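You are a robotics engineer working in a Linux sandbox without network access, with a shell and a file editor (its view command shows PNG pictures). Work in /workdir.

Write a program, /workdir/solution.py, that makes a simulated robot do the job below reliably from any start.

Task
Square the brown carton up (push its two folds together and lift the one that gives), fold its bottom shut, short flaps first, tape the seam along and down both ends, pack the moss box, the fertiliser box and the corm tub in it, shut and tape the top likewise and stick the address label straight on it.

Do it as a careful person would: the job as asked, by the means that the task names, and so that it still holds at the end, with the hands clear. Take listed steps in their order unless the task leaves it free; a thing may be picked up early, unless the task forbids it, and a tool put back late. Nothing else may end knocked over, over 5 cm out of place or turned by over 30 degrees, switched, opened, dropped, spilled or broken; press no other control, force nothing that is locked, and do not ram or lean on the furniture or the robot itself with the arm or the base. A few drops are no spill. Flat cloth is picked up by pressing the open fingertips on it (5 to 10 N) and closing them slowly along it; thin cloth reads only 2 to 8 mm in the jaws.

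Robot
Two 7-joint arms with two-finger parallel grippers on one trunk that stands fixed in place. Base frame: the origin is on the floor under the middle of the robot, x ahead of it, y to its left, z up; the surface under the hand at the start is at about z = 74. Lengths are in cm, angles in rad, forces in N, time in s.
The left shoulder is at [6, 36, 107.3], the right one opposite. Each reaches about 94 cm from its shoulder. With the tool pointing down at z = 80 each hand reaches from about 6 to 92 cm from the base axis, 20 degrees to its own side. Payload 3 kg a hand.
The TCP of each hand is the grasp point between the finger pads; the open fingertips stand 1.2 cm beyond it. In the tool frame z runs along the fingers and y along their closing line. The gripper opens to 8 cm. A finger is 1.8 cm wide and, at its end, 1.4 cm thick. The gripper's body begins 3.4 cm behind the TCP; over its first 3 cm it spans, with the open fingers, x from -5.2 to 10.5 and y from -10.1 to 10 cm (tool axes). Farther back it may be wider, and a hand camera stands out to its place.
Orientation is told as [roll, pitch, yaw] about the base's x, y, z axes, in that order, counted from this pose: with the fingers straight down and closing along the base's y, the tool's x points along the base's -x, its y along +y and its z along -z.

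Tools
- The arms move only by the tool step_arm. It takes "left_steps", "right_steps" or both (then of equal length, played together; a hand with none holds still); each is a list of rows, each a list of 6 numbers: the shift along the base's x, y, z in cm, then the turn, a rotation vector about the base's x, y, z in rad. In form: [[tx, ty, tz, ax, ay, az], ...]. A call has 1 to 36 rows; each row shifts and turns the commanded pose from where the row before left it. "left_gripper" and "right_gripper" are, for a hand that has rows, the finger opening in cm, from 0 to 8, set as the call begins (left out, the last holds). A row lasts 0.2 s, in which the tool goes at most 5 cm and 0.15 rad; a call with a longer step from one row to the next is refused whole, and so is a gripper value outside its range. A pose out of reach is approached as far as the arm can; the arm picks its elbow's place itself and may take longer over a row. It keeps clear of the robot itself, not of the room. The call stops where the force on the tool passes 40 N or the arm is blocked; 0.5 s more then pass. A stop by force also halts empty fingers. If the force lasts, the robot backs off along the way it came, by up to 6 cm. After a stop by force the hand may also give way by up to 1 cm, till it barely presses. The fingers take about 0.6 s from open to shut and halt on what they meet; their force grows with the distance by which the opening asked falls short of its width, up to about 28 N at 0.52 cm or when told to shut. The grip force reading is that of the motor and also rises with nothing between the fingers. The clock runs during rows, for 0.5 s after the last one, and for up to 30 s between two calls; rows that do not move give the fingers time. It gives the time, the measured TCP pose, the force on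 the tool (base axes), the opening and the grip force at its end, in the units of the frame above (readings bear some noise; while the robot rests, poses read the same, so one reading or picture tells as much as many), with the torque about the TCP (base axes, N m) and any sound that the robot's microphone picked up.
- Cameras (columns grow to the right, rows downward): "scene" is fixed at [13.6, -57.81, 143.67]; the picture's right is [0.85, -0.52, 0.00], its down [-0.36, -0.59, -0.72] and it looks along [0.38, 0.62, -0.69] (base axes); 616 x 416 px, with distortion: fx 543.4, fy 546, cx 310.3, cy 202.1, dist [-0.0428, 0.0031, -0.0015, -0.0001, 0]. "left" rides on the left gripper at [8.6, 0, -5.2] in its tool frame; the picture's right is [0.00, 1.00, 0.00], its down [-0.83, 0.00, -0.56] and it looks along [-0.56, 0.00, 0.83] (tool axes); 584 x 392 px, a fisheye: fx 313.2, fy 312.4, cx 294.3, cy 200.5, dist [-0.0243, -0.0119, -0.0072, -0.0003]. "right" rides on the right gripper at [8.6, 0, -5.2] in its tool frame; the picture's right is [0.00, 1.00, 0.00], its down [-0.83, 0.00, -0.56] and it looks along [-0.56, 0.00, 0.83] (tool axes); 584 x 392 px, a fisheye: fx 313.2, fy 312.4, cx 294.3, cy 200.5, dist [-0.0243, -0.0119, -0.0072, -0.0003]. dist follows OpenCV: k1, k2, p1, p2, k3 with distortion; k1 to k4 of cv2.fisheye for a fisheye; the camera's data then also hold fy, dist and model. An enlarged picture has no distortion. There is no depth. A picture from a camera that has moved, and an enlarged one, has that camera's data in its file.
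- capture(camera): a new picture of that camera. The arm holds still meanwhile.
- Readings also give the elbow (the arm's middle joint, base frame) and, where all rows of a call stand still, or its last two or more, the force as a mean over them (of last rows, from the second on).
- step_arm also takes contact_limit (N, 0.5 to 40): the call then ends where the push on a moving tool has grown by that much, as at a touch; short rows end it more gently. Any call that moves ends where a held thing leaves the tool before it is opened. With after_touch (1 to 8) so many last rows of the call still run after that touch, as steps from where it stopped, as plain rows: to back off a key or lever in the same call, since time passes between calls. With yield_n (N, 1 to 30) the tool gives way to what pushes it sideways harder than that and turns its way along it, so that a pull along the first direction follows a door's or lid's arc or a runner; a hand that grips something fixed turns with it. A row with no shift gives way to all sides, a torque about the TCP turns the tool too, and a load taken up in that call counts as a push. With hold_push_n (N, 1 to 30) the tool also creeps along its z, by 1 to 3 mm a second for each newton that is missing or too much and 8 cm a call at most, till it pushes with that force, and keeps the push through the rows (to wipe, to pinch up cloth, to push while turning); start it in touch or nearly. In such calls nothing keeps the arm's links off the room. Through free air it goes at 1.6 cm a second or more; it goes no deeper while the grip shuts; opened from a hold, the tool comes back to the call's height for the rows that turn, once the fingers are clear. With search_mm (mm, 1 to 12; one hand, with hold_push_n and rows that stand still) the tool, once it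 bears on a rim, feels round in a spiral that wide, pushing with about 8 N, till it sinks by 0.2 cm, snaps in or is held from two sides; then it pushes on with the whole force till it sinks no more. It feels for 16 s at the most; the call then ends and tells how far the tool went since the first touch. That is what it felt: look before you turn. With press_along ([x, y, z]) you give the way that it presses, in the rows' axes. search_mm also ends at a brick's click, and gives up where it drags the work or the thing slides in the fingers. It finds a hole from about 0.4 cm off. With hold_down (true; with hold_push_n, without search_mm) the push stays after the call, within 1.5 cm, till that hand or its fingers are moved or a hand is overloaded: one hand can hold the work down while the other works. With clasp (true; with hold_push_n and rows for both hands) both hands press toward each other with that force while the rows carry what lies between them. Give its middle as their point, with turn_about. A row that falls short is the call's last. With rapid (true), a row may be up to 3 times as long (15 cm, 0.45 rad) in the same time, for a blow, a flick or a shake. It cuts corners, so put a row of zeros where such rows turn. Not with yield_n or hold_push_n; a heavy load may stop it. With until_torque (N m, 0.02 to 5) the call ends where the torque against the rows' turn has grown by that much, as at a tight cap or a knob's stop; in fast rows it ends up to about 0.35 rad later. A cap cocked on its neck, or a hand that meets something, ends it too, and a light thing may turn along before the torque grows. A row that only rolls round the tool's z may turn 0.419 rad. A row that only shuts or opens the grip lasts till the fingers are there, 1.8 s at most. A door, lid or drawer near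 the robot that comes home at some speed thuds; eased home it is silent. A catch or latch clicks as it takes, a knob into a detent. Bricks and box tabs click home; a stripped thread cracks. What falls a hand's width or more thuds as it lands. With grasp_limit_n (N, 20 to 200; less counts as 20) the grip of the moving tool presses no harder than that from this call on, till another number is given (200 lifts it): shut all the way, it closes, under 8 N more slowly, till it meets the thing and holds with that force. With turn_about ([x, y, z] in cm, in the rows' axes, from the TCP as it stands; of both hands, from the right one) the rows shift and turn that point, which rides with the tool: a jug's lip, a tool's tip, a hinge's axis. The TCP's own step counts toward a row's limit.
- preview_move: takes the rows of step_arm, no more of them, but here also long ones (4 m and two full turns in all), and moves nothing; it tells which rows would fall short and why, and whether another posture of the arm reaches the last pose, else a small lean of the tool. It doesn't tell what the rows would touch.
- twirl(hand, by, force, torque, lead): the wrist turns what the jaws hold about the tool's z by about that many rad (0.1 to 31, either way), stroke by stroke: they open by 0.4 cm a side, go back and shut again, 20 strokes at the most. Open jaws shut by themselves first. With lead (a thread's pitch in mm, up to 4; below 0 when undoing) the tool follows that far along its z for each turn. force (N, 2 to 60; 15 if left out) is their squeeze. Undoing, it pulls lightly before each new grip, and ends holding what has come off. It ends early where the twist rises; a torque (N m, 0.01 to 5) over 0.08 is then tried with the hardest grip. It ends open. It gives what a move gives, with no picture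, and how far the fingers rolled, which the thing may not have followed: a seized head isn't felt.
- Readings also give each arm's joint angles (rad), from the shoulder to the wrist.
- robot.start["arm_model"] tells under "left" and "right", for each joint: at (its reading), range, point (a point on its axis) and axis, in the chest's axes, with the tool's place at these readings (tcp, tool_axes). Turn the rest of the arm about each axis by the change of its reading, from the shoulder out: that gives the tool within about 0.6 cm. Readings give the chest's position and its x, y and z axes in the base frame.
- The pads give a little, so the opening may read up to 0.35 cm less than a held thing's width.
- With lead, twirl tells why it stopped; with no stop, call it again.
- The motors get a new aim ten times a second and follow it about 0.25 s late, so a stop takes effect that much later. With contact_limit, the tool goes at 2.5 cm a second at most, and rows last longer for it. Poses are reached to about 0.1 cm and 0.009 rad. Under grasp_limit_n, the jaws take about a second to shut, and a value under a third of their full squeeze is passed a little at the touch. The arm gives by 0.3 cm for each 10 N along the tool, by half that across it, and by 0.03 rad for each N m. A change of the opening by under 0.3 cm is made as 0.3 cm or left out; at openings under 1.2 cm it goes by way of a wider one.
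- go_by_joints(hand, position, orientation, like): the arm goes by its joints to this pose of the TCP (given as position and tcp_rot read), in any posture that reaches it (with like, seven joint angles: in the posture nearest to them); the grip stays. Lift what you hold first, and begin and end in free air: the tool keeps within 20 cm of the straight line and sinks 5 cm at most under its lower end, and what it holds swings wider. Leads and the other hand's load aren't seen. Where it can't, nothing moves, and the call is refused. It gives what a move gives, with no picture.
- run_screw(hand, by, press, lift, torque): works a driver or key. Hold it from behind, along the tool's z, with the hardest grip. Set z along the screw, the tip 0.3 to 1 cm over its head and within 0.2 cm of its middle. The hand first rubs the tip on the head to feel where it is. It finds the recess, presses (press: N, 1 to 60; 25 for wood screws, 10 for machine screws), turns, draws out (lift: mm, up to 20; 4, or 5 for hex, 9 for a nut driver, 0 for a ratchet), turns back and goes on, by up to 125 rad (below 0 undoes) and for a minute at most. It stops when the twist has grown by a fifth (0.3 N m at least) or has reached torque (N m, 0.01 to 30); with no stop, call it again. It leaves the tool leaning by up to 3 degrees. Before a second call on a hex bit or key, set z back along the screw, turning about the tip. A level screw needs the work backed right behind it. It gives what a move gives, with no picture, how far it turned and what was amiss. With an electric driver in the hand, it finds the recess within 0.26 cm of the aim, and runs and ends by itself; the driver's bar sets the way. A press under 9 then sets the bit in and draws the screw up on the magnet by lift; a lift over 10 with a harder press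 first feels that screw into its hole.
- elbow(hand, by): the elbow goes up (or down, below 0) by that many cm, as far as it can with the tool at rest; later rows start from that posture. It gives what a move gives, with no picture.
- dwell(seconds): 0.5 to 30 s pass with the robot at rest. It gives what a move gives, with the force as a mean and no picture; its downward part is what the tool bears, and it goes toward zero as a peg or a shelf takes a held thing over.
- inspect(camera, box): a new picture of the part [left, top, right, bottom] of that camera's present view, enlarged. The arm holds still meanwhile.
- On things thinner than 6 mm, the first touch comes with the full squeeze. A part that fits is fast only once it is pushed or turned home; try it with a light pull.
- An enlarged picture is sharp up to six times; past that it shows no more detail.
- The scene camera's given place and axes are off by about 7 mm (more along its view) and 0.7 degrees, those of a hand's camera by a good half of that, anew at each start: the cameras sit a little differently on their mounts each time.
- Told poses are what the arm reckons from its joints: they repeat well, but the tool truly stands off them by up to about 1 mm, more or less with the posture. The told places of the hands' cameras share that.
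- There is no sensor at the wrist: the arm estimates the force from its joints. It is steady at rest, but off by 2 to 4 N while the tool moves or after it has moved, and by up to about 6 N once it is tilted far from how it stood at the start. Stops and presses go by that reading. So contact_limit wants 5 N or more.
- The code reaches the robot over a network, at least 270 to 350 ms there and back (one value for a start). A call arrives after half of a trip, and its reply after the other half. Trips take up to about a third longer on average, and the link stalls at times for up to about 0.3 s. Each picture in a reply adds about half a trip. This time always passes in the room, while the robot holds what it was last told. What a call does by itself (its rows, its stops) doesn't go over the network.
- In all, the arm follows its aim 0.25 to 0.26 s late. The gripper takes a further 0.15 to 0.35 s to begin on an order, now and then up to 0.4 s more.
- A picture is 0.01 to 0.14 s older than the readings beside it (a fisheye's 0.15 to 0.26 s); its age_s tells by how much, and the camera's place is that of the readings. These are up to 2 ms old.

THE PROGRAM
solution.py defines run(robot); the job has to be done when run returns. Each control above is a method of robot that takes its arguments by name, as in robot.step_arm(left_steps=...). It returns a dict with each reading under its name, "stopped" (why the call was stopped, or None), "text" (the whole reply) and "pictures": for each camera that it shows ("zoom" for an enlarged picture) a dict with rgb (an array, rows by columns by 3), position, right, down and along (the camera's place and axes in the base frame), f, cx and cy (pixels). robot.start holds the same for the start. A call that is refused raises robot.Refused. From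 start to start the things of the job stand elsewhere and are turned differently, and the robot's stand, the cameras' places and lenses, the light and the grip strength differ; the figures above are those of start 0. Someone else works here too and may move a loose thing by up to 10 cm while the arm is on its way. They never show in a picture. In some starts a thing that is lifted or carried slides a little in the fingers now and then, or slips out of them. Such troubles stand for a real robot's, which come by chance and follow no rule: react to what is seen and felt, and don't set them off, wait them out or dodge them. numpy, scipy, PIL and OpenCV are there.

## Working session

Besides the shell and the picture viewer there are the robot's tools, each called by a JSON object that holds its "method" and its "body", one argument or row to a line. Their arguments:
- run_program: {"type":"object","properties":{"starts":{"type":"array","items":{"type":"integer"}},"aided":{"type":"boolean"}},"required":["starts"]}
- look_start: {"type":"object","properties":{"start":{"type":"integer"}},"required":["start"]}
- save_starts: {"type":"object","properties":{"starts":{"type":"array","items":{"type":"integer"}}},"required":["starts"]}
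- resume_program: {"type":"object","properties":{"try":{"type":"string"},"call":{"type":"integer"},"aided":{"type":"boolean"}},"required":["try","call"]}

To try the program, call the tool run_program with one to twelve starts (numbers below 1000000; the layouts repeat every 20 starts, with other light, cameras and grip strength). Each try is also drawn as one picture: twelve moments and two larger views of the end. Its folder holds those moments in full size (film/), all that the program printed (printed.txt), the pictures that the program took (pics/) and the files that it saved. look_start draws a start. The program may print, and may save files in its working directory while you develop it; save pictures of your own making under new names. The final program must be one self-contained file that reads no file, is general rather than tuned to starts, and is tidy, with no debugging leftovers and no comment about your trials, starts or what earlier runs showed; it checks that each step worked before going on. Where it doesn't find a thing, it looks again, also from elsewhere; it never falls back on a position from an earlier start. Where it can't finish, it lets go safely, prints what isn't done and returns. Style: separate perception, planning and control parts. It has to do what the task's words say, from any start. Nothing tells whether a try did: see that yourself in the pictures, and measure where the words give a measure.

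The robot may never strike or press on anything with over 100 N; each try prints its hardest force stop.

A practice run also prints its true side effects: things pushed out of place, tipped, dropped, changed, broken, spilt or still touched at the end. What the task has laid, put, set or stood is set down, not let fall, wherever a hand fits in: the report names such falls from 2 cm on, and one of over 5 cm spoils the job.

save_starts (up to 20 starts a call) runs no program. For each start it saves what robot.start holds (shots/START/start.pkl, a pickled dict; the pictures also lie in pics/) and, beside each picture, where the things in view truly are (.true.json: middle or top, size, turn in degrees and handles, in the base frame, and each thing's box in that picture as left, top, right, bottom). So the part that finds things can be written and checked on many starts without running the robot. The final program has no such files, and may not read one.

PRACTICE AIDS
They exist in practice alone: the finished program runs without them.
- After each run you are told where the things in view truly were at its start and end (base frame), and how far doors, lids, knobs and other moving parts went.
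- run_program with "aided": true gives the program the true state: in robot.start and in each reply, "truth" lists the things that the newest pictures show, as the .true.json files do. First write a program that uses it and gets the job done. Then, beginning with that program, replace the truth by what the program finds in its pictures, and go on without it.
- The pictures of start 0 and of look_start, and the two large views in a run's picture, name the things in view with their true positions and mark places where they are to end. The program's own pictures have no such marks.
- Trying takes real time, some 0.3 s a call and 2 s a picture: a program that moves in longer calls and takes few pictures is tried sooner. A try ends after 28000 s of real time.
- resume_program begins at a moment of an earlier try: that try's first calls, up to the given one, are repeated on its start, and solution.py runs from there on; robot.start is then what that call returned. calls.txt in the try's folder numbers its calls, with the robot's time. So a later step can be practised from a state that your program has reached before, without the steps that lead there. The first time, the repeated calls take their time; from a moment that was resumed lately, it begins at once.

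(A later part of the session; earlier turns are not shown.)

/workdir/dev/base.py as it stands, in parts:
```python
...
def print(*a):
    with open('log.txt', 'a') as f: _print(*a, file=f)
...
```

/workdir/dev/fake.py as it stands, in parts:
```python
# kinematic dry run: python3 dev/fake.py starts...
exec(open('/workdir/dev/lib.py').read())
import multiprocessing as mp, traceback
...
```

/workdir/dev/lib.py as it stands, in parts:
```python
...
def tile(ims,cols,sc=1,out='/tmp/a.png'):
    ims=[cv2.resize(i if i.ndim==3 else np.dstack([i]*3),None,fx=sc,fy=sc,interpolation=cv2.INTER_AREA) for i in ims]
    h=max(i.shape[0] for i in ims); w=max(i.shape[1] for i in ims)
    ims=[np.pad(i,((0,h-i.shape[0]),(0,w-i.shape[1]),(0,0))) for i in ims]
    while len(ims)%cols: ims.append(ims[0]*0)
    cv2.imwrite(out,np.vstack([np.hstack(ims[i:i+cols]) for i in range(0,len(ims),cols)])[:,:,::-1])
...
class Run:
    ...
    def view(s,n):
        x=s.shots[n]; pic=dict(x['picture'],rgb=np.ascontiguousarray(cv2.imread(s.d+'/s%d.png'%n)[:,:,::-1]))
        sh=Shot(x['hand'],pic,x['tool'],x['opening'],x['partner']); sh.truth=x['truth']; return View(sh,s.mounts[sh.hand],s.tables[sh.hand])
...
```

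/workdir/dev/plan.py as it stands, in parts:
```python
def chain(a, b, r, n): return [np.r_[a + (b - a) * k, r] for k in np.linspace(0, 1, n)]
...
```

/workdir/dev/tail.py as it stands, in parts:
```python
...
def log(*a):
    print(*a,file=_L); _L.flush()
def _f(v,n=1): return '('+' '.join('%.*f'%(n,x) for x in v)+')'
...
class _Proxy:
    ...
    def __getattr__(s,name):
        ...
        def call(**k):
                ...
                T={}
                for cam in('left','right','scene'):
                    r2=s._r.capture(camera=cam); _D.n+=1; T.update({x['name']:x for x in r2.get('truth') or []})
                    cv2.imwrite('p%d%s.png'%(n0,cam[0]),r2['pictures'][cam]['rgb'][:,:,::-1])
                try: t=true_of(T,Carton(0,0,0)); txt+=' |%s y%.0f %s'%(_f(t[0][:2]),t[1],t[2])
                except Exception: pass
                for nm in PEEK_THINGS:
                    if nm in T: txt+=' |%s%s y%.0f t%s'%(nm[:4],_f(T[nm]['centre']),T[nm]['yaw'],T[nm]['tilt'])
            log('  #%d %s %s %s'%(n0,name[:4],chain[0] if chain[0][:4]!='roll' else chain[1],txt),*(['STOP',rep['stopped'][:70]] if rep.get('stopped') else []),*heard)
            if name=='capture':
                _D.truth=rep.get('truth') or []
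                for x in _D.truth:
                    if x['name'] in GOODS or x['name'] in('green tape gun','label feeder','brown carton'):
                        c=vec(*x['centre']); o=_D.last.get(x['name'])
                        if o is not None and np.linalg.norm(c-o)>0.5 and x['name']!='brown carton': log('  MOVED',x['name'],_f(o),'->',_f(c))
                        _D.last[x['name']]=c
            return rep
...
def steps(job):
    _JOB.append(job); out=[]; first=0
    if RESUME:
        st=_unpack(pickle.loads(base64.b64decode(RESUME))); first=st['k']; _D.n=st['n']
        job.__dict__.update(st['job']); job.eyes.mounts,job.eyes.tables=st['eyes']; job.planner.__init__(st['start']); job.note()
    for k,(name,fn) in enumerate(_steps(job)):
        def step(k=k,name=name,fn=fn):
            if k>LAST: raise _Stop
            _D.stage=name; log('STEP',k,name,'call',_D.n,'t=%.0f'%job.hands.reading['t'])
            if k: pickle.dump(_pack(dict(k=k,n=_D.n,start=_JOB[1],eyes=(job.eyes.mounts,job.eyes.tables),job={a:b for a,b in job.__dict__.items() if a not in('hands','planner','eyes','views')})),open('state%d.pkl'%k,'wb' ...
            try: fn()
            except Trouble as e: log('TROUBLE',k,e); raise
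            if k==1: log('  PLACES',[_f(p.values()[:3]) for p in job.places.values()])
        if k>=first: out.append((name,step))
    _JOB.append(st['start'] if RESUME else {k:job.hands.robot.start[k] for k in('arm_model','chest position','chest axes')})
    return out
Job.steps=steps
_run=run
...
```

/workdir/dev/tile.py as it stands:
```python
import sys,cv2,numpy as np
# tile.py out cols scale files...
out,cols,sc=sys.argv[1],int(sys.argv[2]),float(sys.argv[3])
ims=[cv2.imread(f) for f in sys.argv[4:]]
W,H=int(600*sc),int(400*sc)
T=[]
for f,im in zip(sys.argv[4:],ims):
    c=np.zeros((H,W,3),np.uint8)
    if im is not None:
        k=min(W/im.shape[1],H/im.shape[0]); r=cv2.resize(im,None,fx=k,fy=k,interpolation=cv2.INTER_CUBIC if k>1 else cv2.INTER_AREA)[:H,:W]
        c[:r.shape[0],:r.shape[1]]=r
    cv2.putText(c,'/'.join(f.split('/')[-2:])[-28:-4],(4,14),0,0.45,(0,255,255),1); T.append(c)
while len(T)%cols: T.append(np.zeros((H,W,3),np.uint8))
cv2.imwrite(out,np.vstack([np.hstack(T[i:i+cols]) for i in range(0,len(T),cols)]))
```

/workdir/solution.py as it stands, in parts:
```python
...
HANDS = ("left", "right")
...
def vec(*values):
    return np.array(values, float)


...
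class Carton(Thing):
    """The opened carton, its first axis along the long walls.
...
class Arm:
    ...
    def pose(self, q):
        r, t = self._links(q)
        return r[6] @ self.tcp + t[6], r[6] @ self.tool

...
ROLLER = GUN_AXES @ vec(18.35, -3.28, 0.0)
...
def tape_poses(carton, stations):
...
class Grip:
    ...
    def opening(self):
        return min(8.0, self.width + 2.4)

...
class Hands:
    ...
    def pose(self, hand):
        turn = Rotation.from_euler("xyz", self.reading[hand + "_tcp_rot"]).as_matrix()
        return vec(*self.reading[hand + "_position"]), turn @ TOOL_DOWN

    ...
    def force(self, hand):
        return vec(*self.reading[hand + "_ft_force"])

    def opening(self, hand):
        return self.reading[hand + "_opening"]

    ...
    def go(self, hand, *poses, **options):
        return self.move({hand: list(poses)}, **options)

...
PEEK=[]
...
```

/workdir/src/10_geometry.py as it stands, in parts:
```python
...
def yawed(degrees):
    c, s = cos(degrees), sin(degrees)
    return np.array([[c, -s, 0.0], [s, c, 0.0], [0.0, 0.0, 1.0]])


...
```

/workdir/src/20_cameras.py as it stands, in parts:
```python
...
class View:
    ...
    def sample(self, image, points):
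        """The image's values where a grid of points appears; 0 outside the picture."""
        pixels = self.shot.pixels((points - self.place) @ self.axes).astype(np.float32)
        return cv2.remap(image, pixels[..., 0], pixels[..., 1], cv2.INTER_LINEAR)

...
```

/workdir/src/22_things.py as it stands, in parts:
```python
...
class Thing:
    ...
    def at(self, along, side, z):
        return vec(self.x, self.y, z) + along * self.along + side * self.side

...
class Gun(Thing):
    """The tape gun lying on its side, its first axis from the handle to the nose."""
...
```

```bash
cd /workdir && cat dev/g.py | cut -c1-230 | sed -n 1,82p
```

```text
def setG(b,be,gu):
    be=math.radians(be); u=V(-math.cos(be),0,math.sin(be)); v=V(0,1,0)
    b.G=np.column_stack([u,v,np.cross(u,v)]); b.roller=(14.15-gu)*u-3.25*v
def inhand(b, cams=('left','scene'), name=None, set=True):
    for cam in cams:
        rep = b.r.capture(camera=cam)
        if name: cv2.imwrite(name + '_'+cam+'.png', rep['pictures'][cam]['rgb'][:, :, ::-1])
        G = [x for x in rep['truth'] if 'tape gun' in x['name']]
        if G: break
    else: print('   no gun seen'); return
    G=G[0]
    p,R = b.pose('right'); c=(V(*G['centre'])-p)@R
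    be=math.atan2(c[2],-c[0])
    if set: setG(b,math.degrees(be),-math.hypot(c[0],c[2]))
    print('   beta %.1f len %.2f vy %.2f'%(math.degrees(be),math.hypot(c[0],c[2]),c[1]), G['yaw'],G['tilt'],[ (x['name'],x) for x in rep['truth'] if 'tape' in x['name'] and 'gun' not in x['name']])
def gpose(b, roller, d, al):
    l=math.radians(al); u=-(math.cos(l)*Z+math.sin(l)*d); v=-(math.cos(l)*d-math.sin(l)*Z)
    R=np.column_stack([u,v,np.cross(u,v)])@b.G.T
    return roller-R@b.roller, R
def say(b,tag):
    L=b.last; print('  ',tag,'FR',L['right_ft_force'],'M',L['right_moment'],'op',L['right_opening'],'FL',L['left_ft_force'],[l for l in L['text'].split('\n') if 'sound' in l.lower() or 'hear' in l.lower()])
def under(i,p,tau):
    t=math.radians(tau); R=frame_zx(math.sin(t)*i-math.cos(t)*Z, -(math.cos(t)*i+math.sin(t)*Z))
    return p-R@V(0.85,0,1.2),R
def pick_gun(b,gu=-4.2,be=17):
    travel(b,'right',V(50,-45,104),R_DOWN,[0,0,0,2.2,0,1,0])
    G = tru(b,'gun',cams=('right',))['green tape gun']
    g = V(*G['centre']); u = dirv(G['yaw']); v = np.cross(Z,u); t=math.radians(be)
    P = g + gu*u - 1.8*v; R = frame_zx(math.sin(t)*u-math.cos(t)*Z, -u)
    b.move(right=(P+8*Z,R), rg=4.5)
    b.move(right=(P+2*Z,R), v=2); b.move(right=(P,R), v=0.3); say(b,'at')
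    b.move(right=(P,R), rg=0); b.last=b.r.dwell(seconds=1); say(b,'grip'); print(clear_now(b))
    b.move(right=(P+3*Z,R), v=0.5); say(b,'up')
    b.move(right=(P+22*Z,R), v=2); inhand(b,('right',),name='up')
def boxes16(b,m,e):
    b.pl=Planner(START); B=b.pl.boxes; f=np.cross(Z,e)
    B['c']=(m+2*Z,np.column_stack([e,f,Z]),V(10.5,7,7))
    B['l']=(V(80.7,-12.3,87.3),rz(-2)@ry(37),V(0.5,21,16.3))
    B['post']=(V(61.7,-59.5,83.2),np.eye(3),V(1.5,1.5,9.2)); B['pots']=(V(47,-60,79),np.eye(3),V(8,4,5)); B['feeder']=(V(67.2,18.3,77.7),np.eye(3),V(6.5,6.5,3.8))
def clear_now(b,h='right'):
    a=balls(b.pl.arm[h],jq(b,h),b.pl.load[h]); o='left'
    return ' '.join('%s%.1f'%(k,boxgap(a,x)) for k,x in b.pl.boxes.items() if k!='c')+' z%.1f'%(a[12:,2]-a[12:,3]).min()+' arms%.1f'%ballgap(a,balls(b.pl.arm[o],jq(b,o)))
def tape(b,m,d):
    top=m+4.8*Z; f=np.cross(Z,d)
    P=lambda s,z,al=21: gpose(b,top+s*d+z*Z,d,al)
    i=rz(35)@f
    L=lambda z,s=5.0,o=0,t=52: under(i,top+s*d+z*Z-o*f,t)
    m2,d2=m,d
    p,R=b.cmd['right']; b.move(right=[(p+3*Z,R),(p+16*Z+3*f,R)],v=1.5); b.pl.boxes['c']=(top-4.8*Z,np.column_stack([d,f,Z]),V(10.5,7,5))
    travel(b,'right',V(50,-55,108),R_DOWN,[0,0,0,2.2,0,1,0])
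    b.move(left=[L(-0.9,t=t) for t in (52,42,32,22,12)],v=1,w=0.06); say(b,'pivot'); cpose(b,'pivot',cams=('scene',))
    pick_gun(b); b.pl.load['right']=gunload(); print(clear_now(b))
    travel(b,'right',V(55,-58,112),b.cmd['right'][1],jq(b,'right'))
    b.move(left=[L(-0.9,t=t) for t in (22,32,42,52)],v=1,w=0.06); say(b,'pivot'); cpose(b,'pivot',cams=('scene',))
    travel(b,'right',*P(-15,7),[-0.1,0.7,0.5,1.2,0.4,2.4,0.2]); inhand(b,('right',),name='w'); print(clear_now(b))
    top=m2+4.8*Z; d=unit(d2*V(1,1,0)); f=np.cross(Z,d)
    b.move(right=[P(-14,-3.6)],v=2); b.move(right=[P(-12.3,-3.6)],v=1); print(clear_now(b))
    b.move(right=[P(-10.38,-3.6)],v=0.3); say(b,'wall')
    b.move(right=[P(-10.38,0)],v=0.3); say(b,'up')
    b.move(right=[P(-10.7,0.5),P(-10.5,0.95),P(-9.8,0.95),P(-5.5,0.95)],v=0.3); say(b,'corner'); print(clear_now(b))
    p,R=b.cmd['left']
    b.move(left=[(p+3*Z,R)],v=0.6); cpose(b,'c',cams=('left','scene'))
    b.move(left=[(p+3*Z-6*f,R),(p+6*Z-14*f-14*d,R)],v=2)
    b.pl.boxes['c']=(top-4.8*Z,np.column_stack([d,f,Z]),V(10.5,7,6))
    L=lambda z,s=-7.5: side(d,top+s*d+z*Z,48,edge=-0.85)
    travel(b,'left',*L(8,-22),[0.3,0.4,0.3,2.2,1.6,0.7,0.7]); b.snap('left','l2')
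    b.move(right=[P(6,0.95)],v=0.6); say(b,'top')
    b.move(left=[L(5,-14),L(2)],v=2,lg=7); b.move(left=[L(-0.7)],v=0.3); say(b,'hold'); print(clear_now(b))
    for s,z,al in ((8,1.0,35),(9.5,1.05,50),(10.3,1.05,60),(11.0,0.7,66),(11.3,0,70),(11.2,-1,70),(11.15,-2.5,70),(11.15,-5.2,70)):
        b.move(right=[P(s,z,al)],v=0.3,w=0.04); say(b,'s%g %g'%(s,z))
    print(clear_now(b)); b.snap('scene','s2')
    for al in (55,45,38,33,29,25):
        b.move(right=[P(11.45,-5.2,al)],v=0.5,w=0.04); say(b,'al%g'%al)
        if 'snap' in b.last['text']: break
    b.move(right=[P(13,-5.2,al),P(16,-3,25),P(17,5,25)],v=0.6); say(b,'off')
    b.move(left=[L(2),L(10,-16)],v=1.5)
def put_gun(b):
    g=V(51.8,-42.9,76.9); u=dirv(2); v=np.cross(Z,u); t=math.radians(18.6)
    p = g -4.17*u - 1.8*v; R = frame_zx(math.sin(t)*u-math.cos(t)*Z, -u)
    travel(b,'right',p+18*Z,R,[-0.34, -0.48, 0.12, 2.7, 0.22, 0.64, -0.42]); inhand(b,('right',))
    b.move(right=(p+1.5*Z,R),v=2); b.move(right=(p-0.05*Z,R),v=0.2)
    b.move(right=[(p-0.05*Z,R)]*4,rg=4.5); b.move(right=(p+14*Z,R),v=2); b.pl.load['right']=None
```

```bash
cd /workdir && cat > /tmp/t4.py <<'E'
exec(open('/workdir/dev/lib.py').read())
R=Run('067_start16'); ims=[]
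for f in R.fits:
    if f['guesses'][0][0]=='Gun':
        v=R.view(f['ns'][0]); g=Gun(52.2,-43.0,2.2)
        if len(ims): g=Gun(52.1,-42.93,2.0)
        a,b=np.meshgrid(np.arange(2,18,.03),np.arange(3,-9,-.03))
        for z in (79.3,):
            im=np.clip(v.sample(v.shot.picture['rgb'],g.at(0,0,z)+a[...,None]*g.along+b[...,None]*g.side)*1.5,0,255).astype(np.uint8).copy()
            for u in range(2,18,2): cv2.putText(im,str(u),(int((u-2)/.03),390),0,.4,(255,255,0)); im[::8,int((u-2)/.03)]=255
            for w in range(-8,3,2): cv2.putText(im,str(w),(0,int((3-w)/.03)),0,.4,(255,255,0)); im[int((3-w)/.03),::8]=255
            ims.append(im)
        print((v.place-g.at(0,0,0))@yawed(g.yaw))
tile(ims[:2],2)
E
python3 /tmp/t4.py; grep "^  #2[01][0-9] " runs/066_start16/log.txt | grep -v capt | cut -c1-170
```

```text
[-15.31  -6.62 104.57]
[-14.93  -1.85  88.36]
  #200 go_b travel:25 R(49.0 -3.4 115.2) F(2 -5 -3) o2.19 q(0.1 0.7 0.5 1.1 0.6 2.4 0.5)
  #201 step run_tape:395 R(49.0 -4.3 104.6) F(2 -4 -2) o2.19 |(50.2 -14.3) y-85 z85.1 w88 T0,0,7,3 B90,90,90,90
  #205 step run_tape:396 R(49.1 -6.0 104.5) F(2 -1 -2) o2.21 |(50.2 -14.3) y-85 z85.1 w88 T0,0,7,3 B90,90,90,90
  #209 step run_tape:397 R(49.3 -7.7 104.7) F(1 5 -4) o2.29 |(50.2 -14.5) y-84 z85.1 w89 T0,0,7,3 B90,90,90,90
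  #213 step run_tape:398 R(49.3 -7.8 108.2) F(2 -1 -2) o2.28 |(50.2 -14.5) y-84 z85.1 w89 T0,0,7,3 B90,90,90,90
  #217 step run_tape:399 R(49.7 -12.8 109.4) F(0 -2 8) o2.21 |(50.2 -14.5) y-84 z85.1 w89 T0,0,7,3 B90,90,90,90 rip, rip, rip
```

View /tmp/a.png

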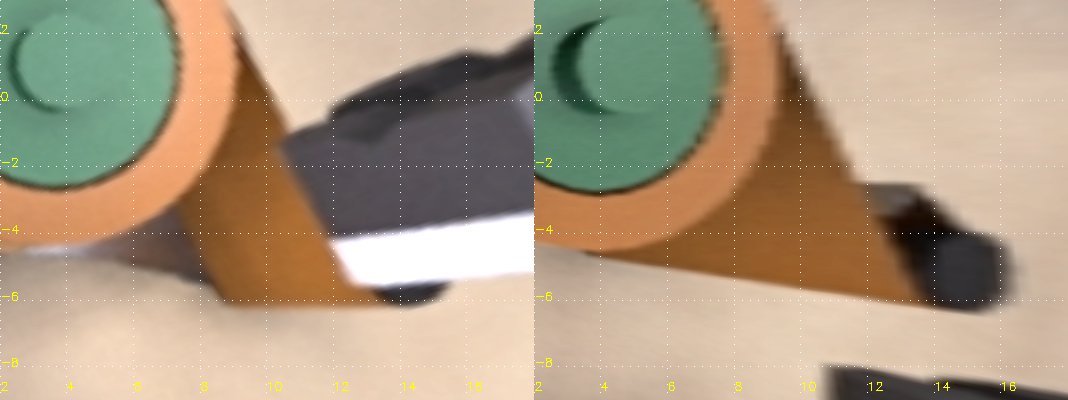

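```bash
cd /workdir && python3 dev/tile.py /tmp/a.png 2 1 runs/066_start16/p209l.png runs/066_start16/p209s.png; ls runs/038_start16 runs/038_start16/pics | head -40 | tr '\n' ' '; cat runs/038_start16/printed.txt | cut -c1-170 | tail -24
```

```text
runs/038_start16: calls.txt film film.png log.txt pics printed.txt solution.py  runs/038_start16/pics: 144_left.json 144_left.png 145_right.json 145_right.png 149_scene.json 149_scene.png 152_scene.json 152_scene.png 155_scene.json 155_scene.png 158_scene.json 158_scene.png 163_right.json 163_right.png 164_scene.json 164_scene.png 
```

View /tmp/a.png

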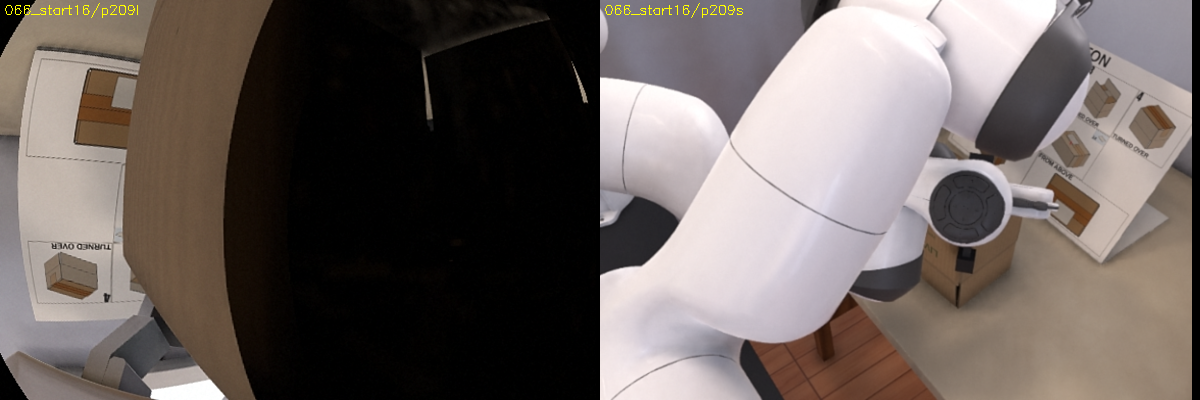

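```bash
cd /workdir && for r in 037 038 040; do echo $r; cut -c1-150 runs/${r}_start16/log.txt | grep -v "^ *\(travel\|beta\)" | tail -24; done
```

```text
037
      back FR [2.2, 0.3, 0.9] M [0.08, 0.19, -0.23] op 2.21 FL [-1.1, -3.3, 10.2] []
   pen0.3 FR [1.4, -1.3, -2.2] M [0.0, 0.13, -0.44] op 2.21 FL [-1.1, -3.3, 10.1] []
      arm defl -0.33 0.07
      back FR [3.1, -0.5, 0.9] M [0.1, 0.1, -0.33] op 2.21 FL [-1.2, -3.2, 10.3] []
   pen0.6 FR [1.9, -1.3, -1.9] M [0.1, 0.38, -0.47] op 2.21 FL [-1.2, -3.3, 10.3] []
      arm defl -0.34 0.16
      back FR [1.2, 0.0, 0.2] M [0.17, 0.32, -0.29] op 2.21 FL [-1.2, -3.2, 10.1] []
   pen0.9 FR [0.5, 0.2, -1.4] M [0.02, 0.04, -0.15] op 2.21 FL [-1.1, -3.3, 9.8] []
      arm defl -0.38 0.15
      back FR [1.9, 1.5, -0.1] M [0.08, 0.26, 0.03] op 2.21 FL [-1.2, -3.3, 10.1] []
   pen1.2 FR [0.7, -0.4, -2.8] M [-0.01, 0.19, -0.44] op 2.21 FL [-1.2, -3.3, 10.0] []
      arm defl -0.34 0.12
      back FR [0.4, -0.1, 0.0] M [0.27, 0.27, -0.41] op 2.21 FL [-1.2, -3.2, 10.2] []
   pen1.5 FR [1.7, 1.1, -2.6] M [0.19, 0.3, -0.24] op 2.21 FL [-1.1, -3.2, 10.0] []
      arm defl -0.41 0.17
      back FR [1.6, 0.1, 0.8] M [0.3, 0.25, -0.44] op 2.21 FL [-1.2, -3.3, 10.2] []
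   up FR [0.9, 0.2, -3.9] M [0.29, 0.24, -0.05] op 2.21 FL [-1.2, -3.3, 9.9] []
      arm defl -0.41 0.06
   up FR [1.1, 1.6, -3.6] M [0.12, 0.3, 0.09] op 2.21 FL [-1.1, -3.2, 10.1] []
      arm defl -0.41 0.05
   up FR [0.8, -1.7, -3.7] M [-0.15, 0.32, -0.24] op 2.21 FL [-1.2, -3.3, 10.0] []
      arm defl -0.22 0.10
## c C[43.8, -21.8, 85.1] y-80.0 t90 BBF=90.2 BTF=1.4 BW=87.2 FBF=90.4 FTF=1.1 LBF=90 RBF=90 RTF=-0 RW=92.8  FL [-1.2, -3.3, 10.0] FR [0.8, -1.7, -3.7
   m [ 50.3  -20.35  85.1 ] e [ 0.17 -0.99  0.  ] t [-0. -0. -1.]
038
   pen0 FR [0.6, -2.6, -4.3] M [-0.5, 0.28, -0.22] op 2.21 FL [-1.3, -2.4, 17.9] []
      arm defl -0.05 -0.05
##  C[43.6, -19.9, 85.1] y-82.0 t90 BBF=90.4 BTF=0.4 BW=90.9 FBF=90.4 FTF=4 LBF=90 RBF=90 RTF=-0 RW=89.1  FL [-1.3, -2.4, 17.9] FR [0.6, -2.6, -4.3]
      back FR [1.8, -2.8, -1.7] M [-0.28, 0.08, -0.32] op 2.21 FL [-1.3, -2.4, 18.0] []
   pen0.4 FR [-0.9, -1.0, -4.0] M [0.08, 0.16, -0.36] op 2.21 FL [-1.3, -2.3, 18.1] []
      arm defl -0.39 0.04
##  C[43.7, -19.9, 85.1] y-82.0 t90 BBF=90.4 BTF=0.8 BW=90.9 FBF=90.4 FTF=3.6 LBF=90 RBF=90 RTF=-0 RW=89.1  FL [-1.3, -2.3, 18.1] FR [-0.9, -1.0, -4.0
      back FR [1.6, -0.5, -0.2] M [0.33, 0.21, -0.46] op 2.21 FL [-1.4, -2.4, 18.0] []
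   pen0.8 FR [-0.2, 0.7, -3.3] M [0.41, 0.23, -0.32] op 2.21 FL [-1.5, -2.6, 18.1] []
      arm defl -0.64 0.08
##  C[43.7, -20.0, 85.1] y-82.0 t90 BBF=90.4 BTF=1 BW=90.9 FBF=90.4 FTF=3.3 LBF=90 RBF=90 RTF=-0 RW=89.1  FL [-1.5, -2.6, 18.1] FR [-0.2, 0.7, -3.3]
      back FR [0.6, 2.2, 0.1] M [0.46, 0.08, -0.16] op 2.21 FL [-1.4, -2.7, 18.1] []
   pen1.2 FR [1.1, 2.0, -3.7] M [0.3, 0.42, -0.15] op 2.23 FL [-1.4, -2.8, 18.0] []
      arm defl -0.65 0.15
##  C[43.7, -20.0, 85.1] y-82.0 t90 BBF=90.4 BTF=1 BW=90.9 FBF=90.4 FTF=3.3 LBF=90 RBF=90 RTF=-0 RW=89.1  FL [-1.4, -2.8, 18.0] FR [1.1, 2.0, -3.7]
      back FR [1.6, 1.9, 2.1] M [0.51, 0.15, -0.35] op 2.23 FL [-1.4, -2.9, 17.8] []
   up FR [0.3, 1.1, -2.9] M [0.32, 0.34, -0.25] op 2.23 FL [-1.4, -2.8, 18.3] ['heard: rip']
      arm defl -0.59 0.15
   up FR [-0.1, 0.5, -3.4] M [0.37, 0.08, -0.28] op 2.23 FL [-1.3, -2.9, 17.9] []
      arm defl -0.59 0.11
   up FR [1.5, -0.4, -0.2] M [0.17, 0.12, -0.32] op 2.23 FL [-1.3, -2.9, 18.0] []
      arm defl -0.35 0.10
## c C[43.7, -20.1, 85.1] y-82.0 t90 BBF=90.4 BTF=1 BW=90.9 FBF=90.4 FTF=3.2 LBF=90 RBF=90 RTF=-0 RW=89.1  FL [-1.3, -2.9, 18.0] FR [1.5, -0.4, -0.2]
   m [ 50.3  -19.25  85.1 ] e [ 0.14 -0.99  0.  ] t [-0. -0. -1.]
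040
   top FR [1.7, 0.3, 11.5] M [0.46, 0.11, -0.06] op 2.22 FL [0.6, 0.0, -0.8] ['heard: rip, rip, rip, rip']
   hold FR [1.4, -2.4, 12.0] M [0.46, 0.06, -0.27] op 2.22 FL [1.5, -0.6, 14.7] []
   s8 1 FR [1.1, -1.7, 5.3] M [0.15, 0.11, -0.28] op 2.26 FL [1.3, -0.3, 14.2] ['heard: rip']
   s9.5 1.05 FR [1.4, -2.1, 2.4] M [-0.1, 0.1, -0.06] op 2.23 FL [1.1, -1.0, 13.8] ['heard: rip']
   s10.3 1.05 FR [2.5, -2.8, 2.6] M [-0.15, 0.11, -0.11] op 2.23 FL [0.9, -1.0, 14.4] []
   s11 0.7 FR [1.9, -4.3, 0.9] M [-0.6, -0.12, -0.03] op 2.21 FL [0.6, -1.0, 14.6] []
   s11.3 0 FR [1.5, -3.5, -1.1] M [-0.69, -0.08, -0.16] op 2.21 FL [0.5, -0.9, 15.0] ['heard: rip']
   s11.2 -1 FR [2.5, -5.9, -1.7] M [-0.81, 0.06, -0.16] op 2.21 FL [0.6, -1.0, 14.4] []
   s11.15 -2.5 FR [2.5, -6.6, -2.5] M [-0.9, 0.24, -0.29] op 2.21 FL [0.6, -1.0, 15.0] []
   s11.15 -4.5 FR [3.7, -7.6, -0.8] M [-1.03, -0.04, -0.32] op 2.21 FL [0.5, -1.0, 14.6] ['heard: rip']
 t=309.4 
    l [49.24, -11.5, 91.3] [-0.005, 0.847, 1.705] F [0.5, -1.0, 14.6] op 7.0 0.0 q [0.13, 0.51, 0.77, 2.07, 1.53, 0.18, 0.94]
    r [54.16, -46.21, 94.42] [1.454, 0.356, 1.368] F [3.7, -7.6, -0.8] op 2.21 23.3 q [-0.5, 1.09, 0.51, 1.04, -0.22, 2.56, -0.96]
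   al55 FR [1.0, -4.3, -2.7] M [-0.53, 0.12, -0.4] op 2.21 FL [0.8, -1.7, 13.4] []
   al45 FR [1.2, -3.5, -5.4] M [-0.4, 0.32, -0.31] op 2.21 FL [1.0, -1.5, 14.2] []
   al38 FR [1.7, -4.3, -2.7] M [-0.44, 0.01, -0.38] op 2.21 FL [1.0, -1.5, 14.8] []
   al30 FR [1.8, -5.8, -2.5] M [-0.75, 0.1, -0.37] op 2.21 FL [0.9, -1.3, 15.3] ['heard: snap']
   al22 FR [1.4, -9.2, 2.2] M [-1.0, -0.03, -0.26] op 2.23 FL [0.9, -0.5, 14.1] []
```

```bash
cd /workdir && python3 - <<'E'
p='dev/tail.py'; s=open(p).read()
s=s.replace("    return out\nJob.steps","    return [('exp',lambda:exp(job))] if 'exp' in globals() else out\nJob.steps")
s=s.replace("log('  #%d %s %s %s'%(n0,name[:4],chain[0] if chain[0][:4]!='roll' else chain[1],txt)","if 'M' in PEEK and name!='capture': txt+=' M'+_f(rep[(hs or HANDS)[-1]+'_moment'],2)\n            log('  #%d %s %s %s'%(n0,name[:4],'' if not chain else chain[0] if chain[0][:4]!='roll' else chain[-1] if len(chain)<2 else chain[1],txt)")
open(p,'w').write(s)
p='build'; s=open(p).read()
s=s.replace("open('/workdir/solution.py','w')","if os.environ.get('EXP'): s+='\\n'+open(os.environ['EXP']).read()\nopen('/workdir/solution.py','w')")
open(p,'w').write(s)
E
cat > /tmp/e1.py <<'E'
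def exp(job):
    h=job.hands; c=Carton(50.2,-14.3,-85,'on flaps')
    def roll(st,**k): h.go('right',*tape_poses(c,st),**k)
    def say(t):
        p,R=h.pose('right'); r=p+R@ROLLER-c.middle
        log('>',t,'s %.2f'%(r@c.along),'F%.1f'%(-h.force('right')@c.along),'M%.2f'%(vec(*h.reading['right_moment'])@c.side),'op',h.opening('right'),h.reading['right_grip_force'],h.sounds)
    for lean,pen in CASES:
        roll([(-12.3,-3.6,lean)],step=1); say('free')
        roll([(-11.55+pen,-3.6,lean)],step=0.3); say('%d %.1f'%(lean,pen))
        roll([(-11.55+pen,-1.4,lean)],step=0.3); say('  up')
        if h.sounds: break
        roll([(-12.3,-1.4,lean)],step=1)
CASES=[(21,0.3),(21,0.5),(21,0.7),(21,0.9),(21,1.1),(21,1.3),(12,1.1),(12,1.4)]
E
EXP=/tmp/e1.py ./build 99 066_start16 5
```

```text
call 115
```

{"method": "resume_program", "body": {
  "try": "066_start16",
  "call": 208,
  "aided": true
}}

```text
start 16: the program ran to its end; ended at 451 s after 27 calls; force stops 0; side effects: carton is still touched; carton back bottom is still touched; carton front bottom is still touched; cp gun is still touched; picture: runs/068_start16/film.png
truly, at the start (base frame, cm): brown carton middle [46.3, -8.7, 74.2], turned -107.0 degrees; moss box middle [50.7, 20.8, 76.0], turned -178.0 degrees; brown carton inside top [42.5, -7.5, 80.8], turned -107.0 degrees; fertiliser box middle [50.4, 8.2, 75.5], turned 41.0 degrees; corm tub middle [40.1, 19.6, 76.6], turned 119.0 degrees; address label middle [63.3, 18.0, 81.5], turned -85.0 degrees; brown carton back top flap middle [50.1, -23.4, 75.0], turned to 0.0 degrees (shut 90.0, open 0.0); brown carton right top flap middle [48.7, -26.6, 74.4], turned to -0.0 degrees (shut 90.0, open 0.0); brown carton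 back wall middle [42.6, -21.1, 75.0], turned to 178.0 degrees (shut 90.0, open 0.0); label feeder middle [67.2, 18.3, 77.7], turned -85.0 degrees; brown carton front top flap middle [53.9, -11.0, 74.2], turned to 0.0 degrees (shut 90.0, open 0.0); brown carton right wall middle [41.5, -24.5, 74.4], turned to 2.0 degrees (shut 90.0, open 0.0); brown carton left top flap middle [54.5, -7.5, 74.8], turned to 0.0 degrees (shut 90.0, open 0.0); green tape gun middle [51.8, -42.9, 76.9], turned 2.0 degrees; brown carton left wall middle [47.3, -5.3, 74.8], turned to 2.0 degrees (shut 90.0, open 0.0); brown carton back bottom flap middle [35.0, -18.8, 75.0], turned to 0.0 degrees (shut 90.0, open 0.0)
truly, at the end (base frame, cm): brown carton middle [43.5, -15.0, 85.1], turned -84.0 degrees; moss box middle [50.7, 20.8, 76.0], turned -178.0 degrees; brown carton inside top [50.1, -14.4, 89.1], turned -84.0 degrees; fertiliser box middle [50.4, 8.2, 75.5], turned 41.0 degrees; corm tub middle [40.1, 19.6, 76.6], turned 119.0 degrees; address label middle [63.3, 18.0, 81.5], turned -85.0 degrees; brown carton right bottom flap middle [50.9, -21.3, 89.3], turned to 90.0 degrees (shut 90.0, open 0.0); brown carton back bottom flap middle [53.5, -14.3, 89.7], turned to 90.1 degrees (shut 90.0, open 0.0); green tape gun middle [49.1, -1.6, 103.5], turned 95.0 degrees; brown carton front bottom flap middle [46.8, -14.7, 89.7], turned to 90.4 degrees (shut 90.0, open 0.0); brown carton right wall middle [51.2, -24.6, 85.1], turned to 88.6 degrees (shut 90.0, open 0.0); brown carton back wall middle [56.8, -14.0, 85.1], turned to 91.4 degrees (shut 90.0, open 0.0); brown carton left bottom flap middle [49.4, -7.7, 89.3], turned to 90.0 degrees (shut 90.0, open 0.0); brown carton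 right top flap middle [51.2, -24.6, 77.6], turned to -0.0 degrees (shut 90.0, open 0.0); brown carton left wall middle [49.1, -4.4, 85.1], turned to 88.6 degrees (shut 90.0, open 0.0); brown carton front top flap middle [43.9, -15.0, 77.3], turned to 7.1 degrees (shut 90.0, open 0.0)
truly, parts that move: brown carton back top flap turns from 90 (shut) to 0 (open) degrees: 0 at the start, 0 to 4.4 on the way, 2.7 at the end; brown carton right top flap turns from 90 (shut) to 0 (open) degrees: -0 at the start, -0 to -0 on the way, -0 at the end; brown carton back wall turns from 90 (shut) to 0 (open) degrees: 178 at the start, 91.2 to 178 on the way, 91.4 at the end; brown carton front top flap turns from 90 (shut) to 0 (open) degrees: 0 at the start, -0.2 to 15.6 on the way, 7.1 at the end; brown carton right wall turns from 90 (shut) to 0 (open) degrees: 2 at the start, 2 to 88.8 on the way, 88.6 at the end; brown carton left top flap turns from 90 (shut) to 0 (open) degrees: 0 at the start, 0 to 0 on the way, 0 at the end; brown carton left wall turns from 90 (shut) to 0 (open) degrees: 2 at the start, 2 to 88.8 on the way, 88.6 at the end; brown carton back bottom flap turns from 90 (shut) to 0 (open) degrees: 0 at the start, -0.9 to 90.4 on the way, 90.1 at the end
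```

```bash
cd /workdir && grep -v "^  #" runs/068_start16/log.txt | cut -c1-150
```

```text
> free s -12.25 F-4.3 M-0.32 op 2.19 23.2 []
> 21 0.3 s -11.81 F2.3 M0.21 op 2.21 23.4 []
>   up s -11.51 F-0.7 M0.08 op 2.21 22.7 []
> free s -12.27 F-2.4 M-0.51 op 2.19 22.8 []
> 21 0.5 s -11.68 F2.5 M0.46 op 2.21 23.0 []
>   up s -11.40 F-0.5 M0.03 op 2.21 23.0 []
> free s -12.25 F-2.5 M-0.47 op 2.19 22.7 []
> 21 0.7 s -11.52 F3.3 M0.46 op 2.21 23.2 []
>   up s -11.25 F-0.1 M0.25 op 2.21 22.5 []
> free s -12.17 F-3.4 M-0.28 op 2.19 23.0 []
> 21 0.9 s -11.39 F3.5 M0.53 op 2.22 23.0 []
>   up s -11.05 F0.4 M0.30 op 2.22 22.9 []
> free s -12.26 F-2.6 M-0.50 op 2.19 23.1 []
> 21 1.1 s -11.18 F3.6 M0.43 op 2.23 22.9 []
>   up s -10.93 F0.8 M0.40 op 2.23 22.7 []
> free s -12.26 F-2.8 M-0.40 op 2.19 22.9 []
> 21 1.3 s -11.04 F4.3 M0.41 op 2.23 23.1 []
>   up s -10.73 F-0.1 M0.25 op 2.23 22.8 []
> free s -12.34 F-3.9 M-0.33 op 2.21 23.1 []
> 12 1.1 s -11.12 F2.5 M0.45 op 2.21 23.3 ['rip']
>   up s -11.08 F1.4 M0.34 op 2.21 22.8 ['rip', 'rip']
END
```

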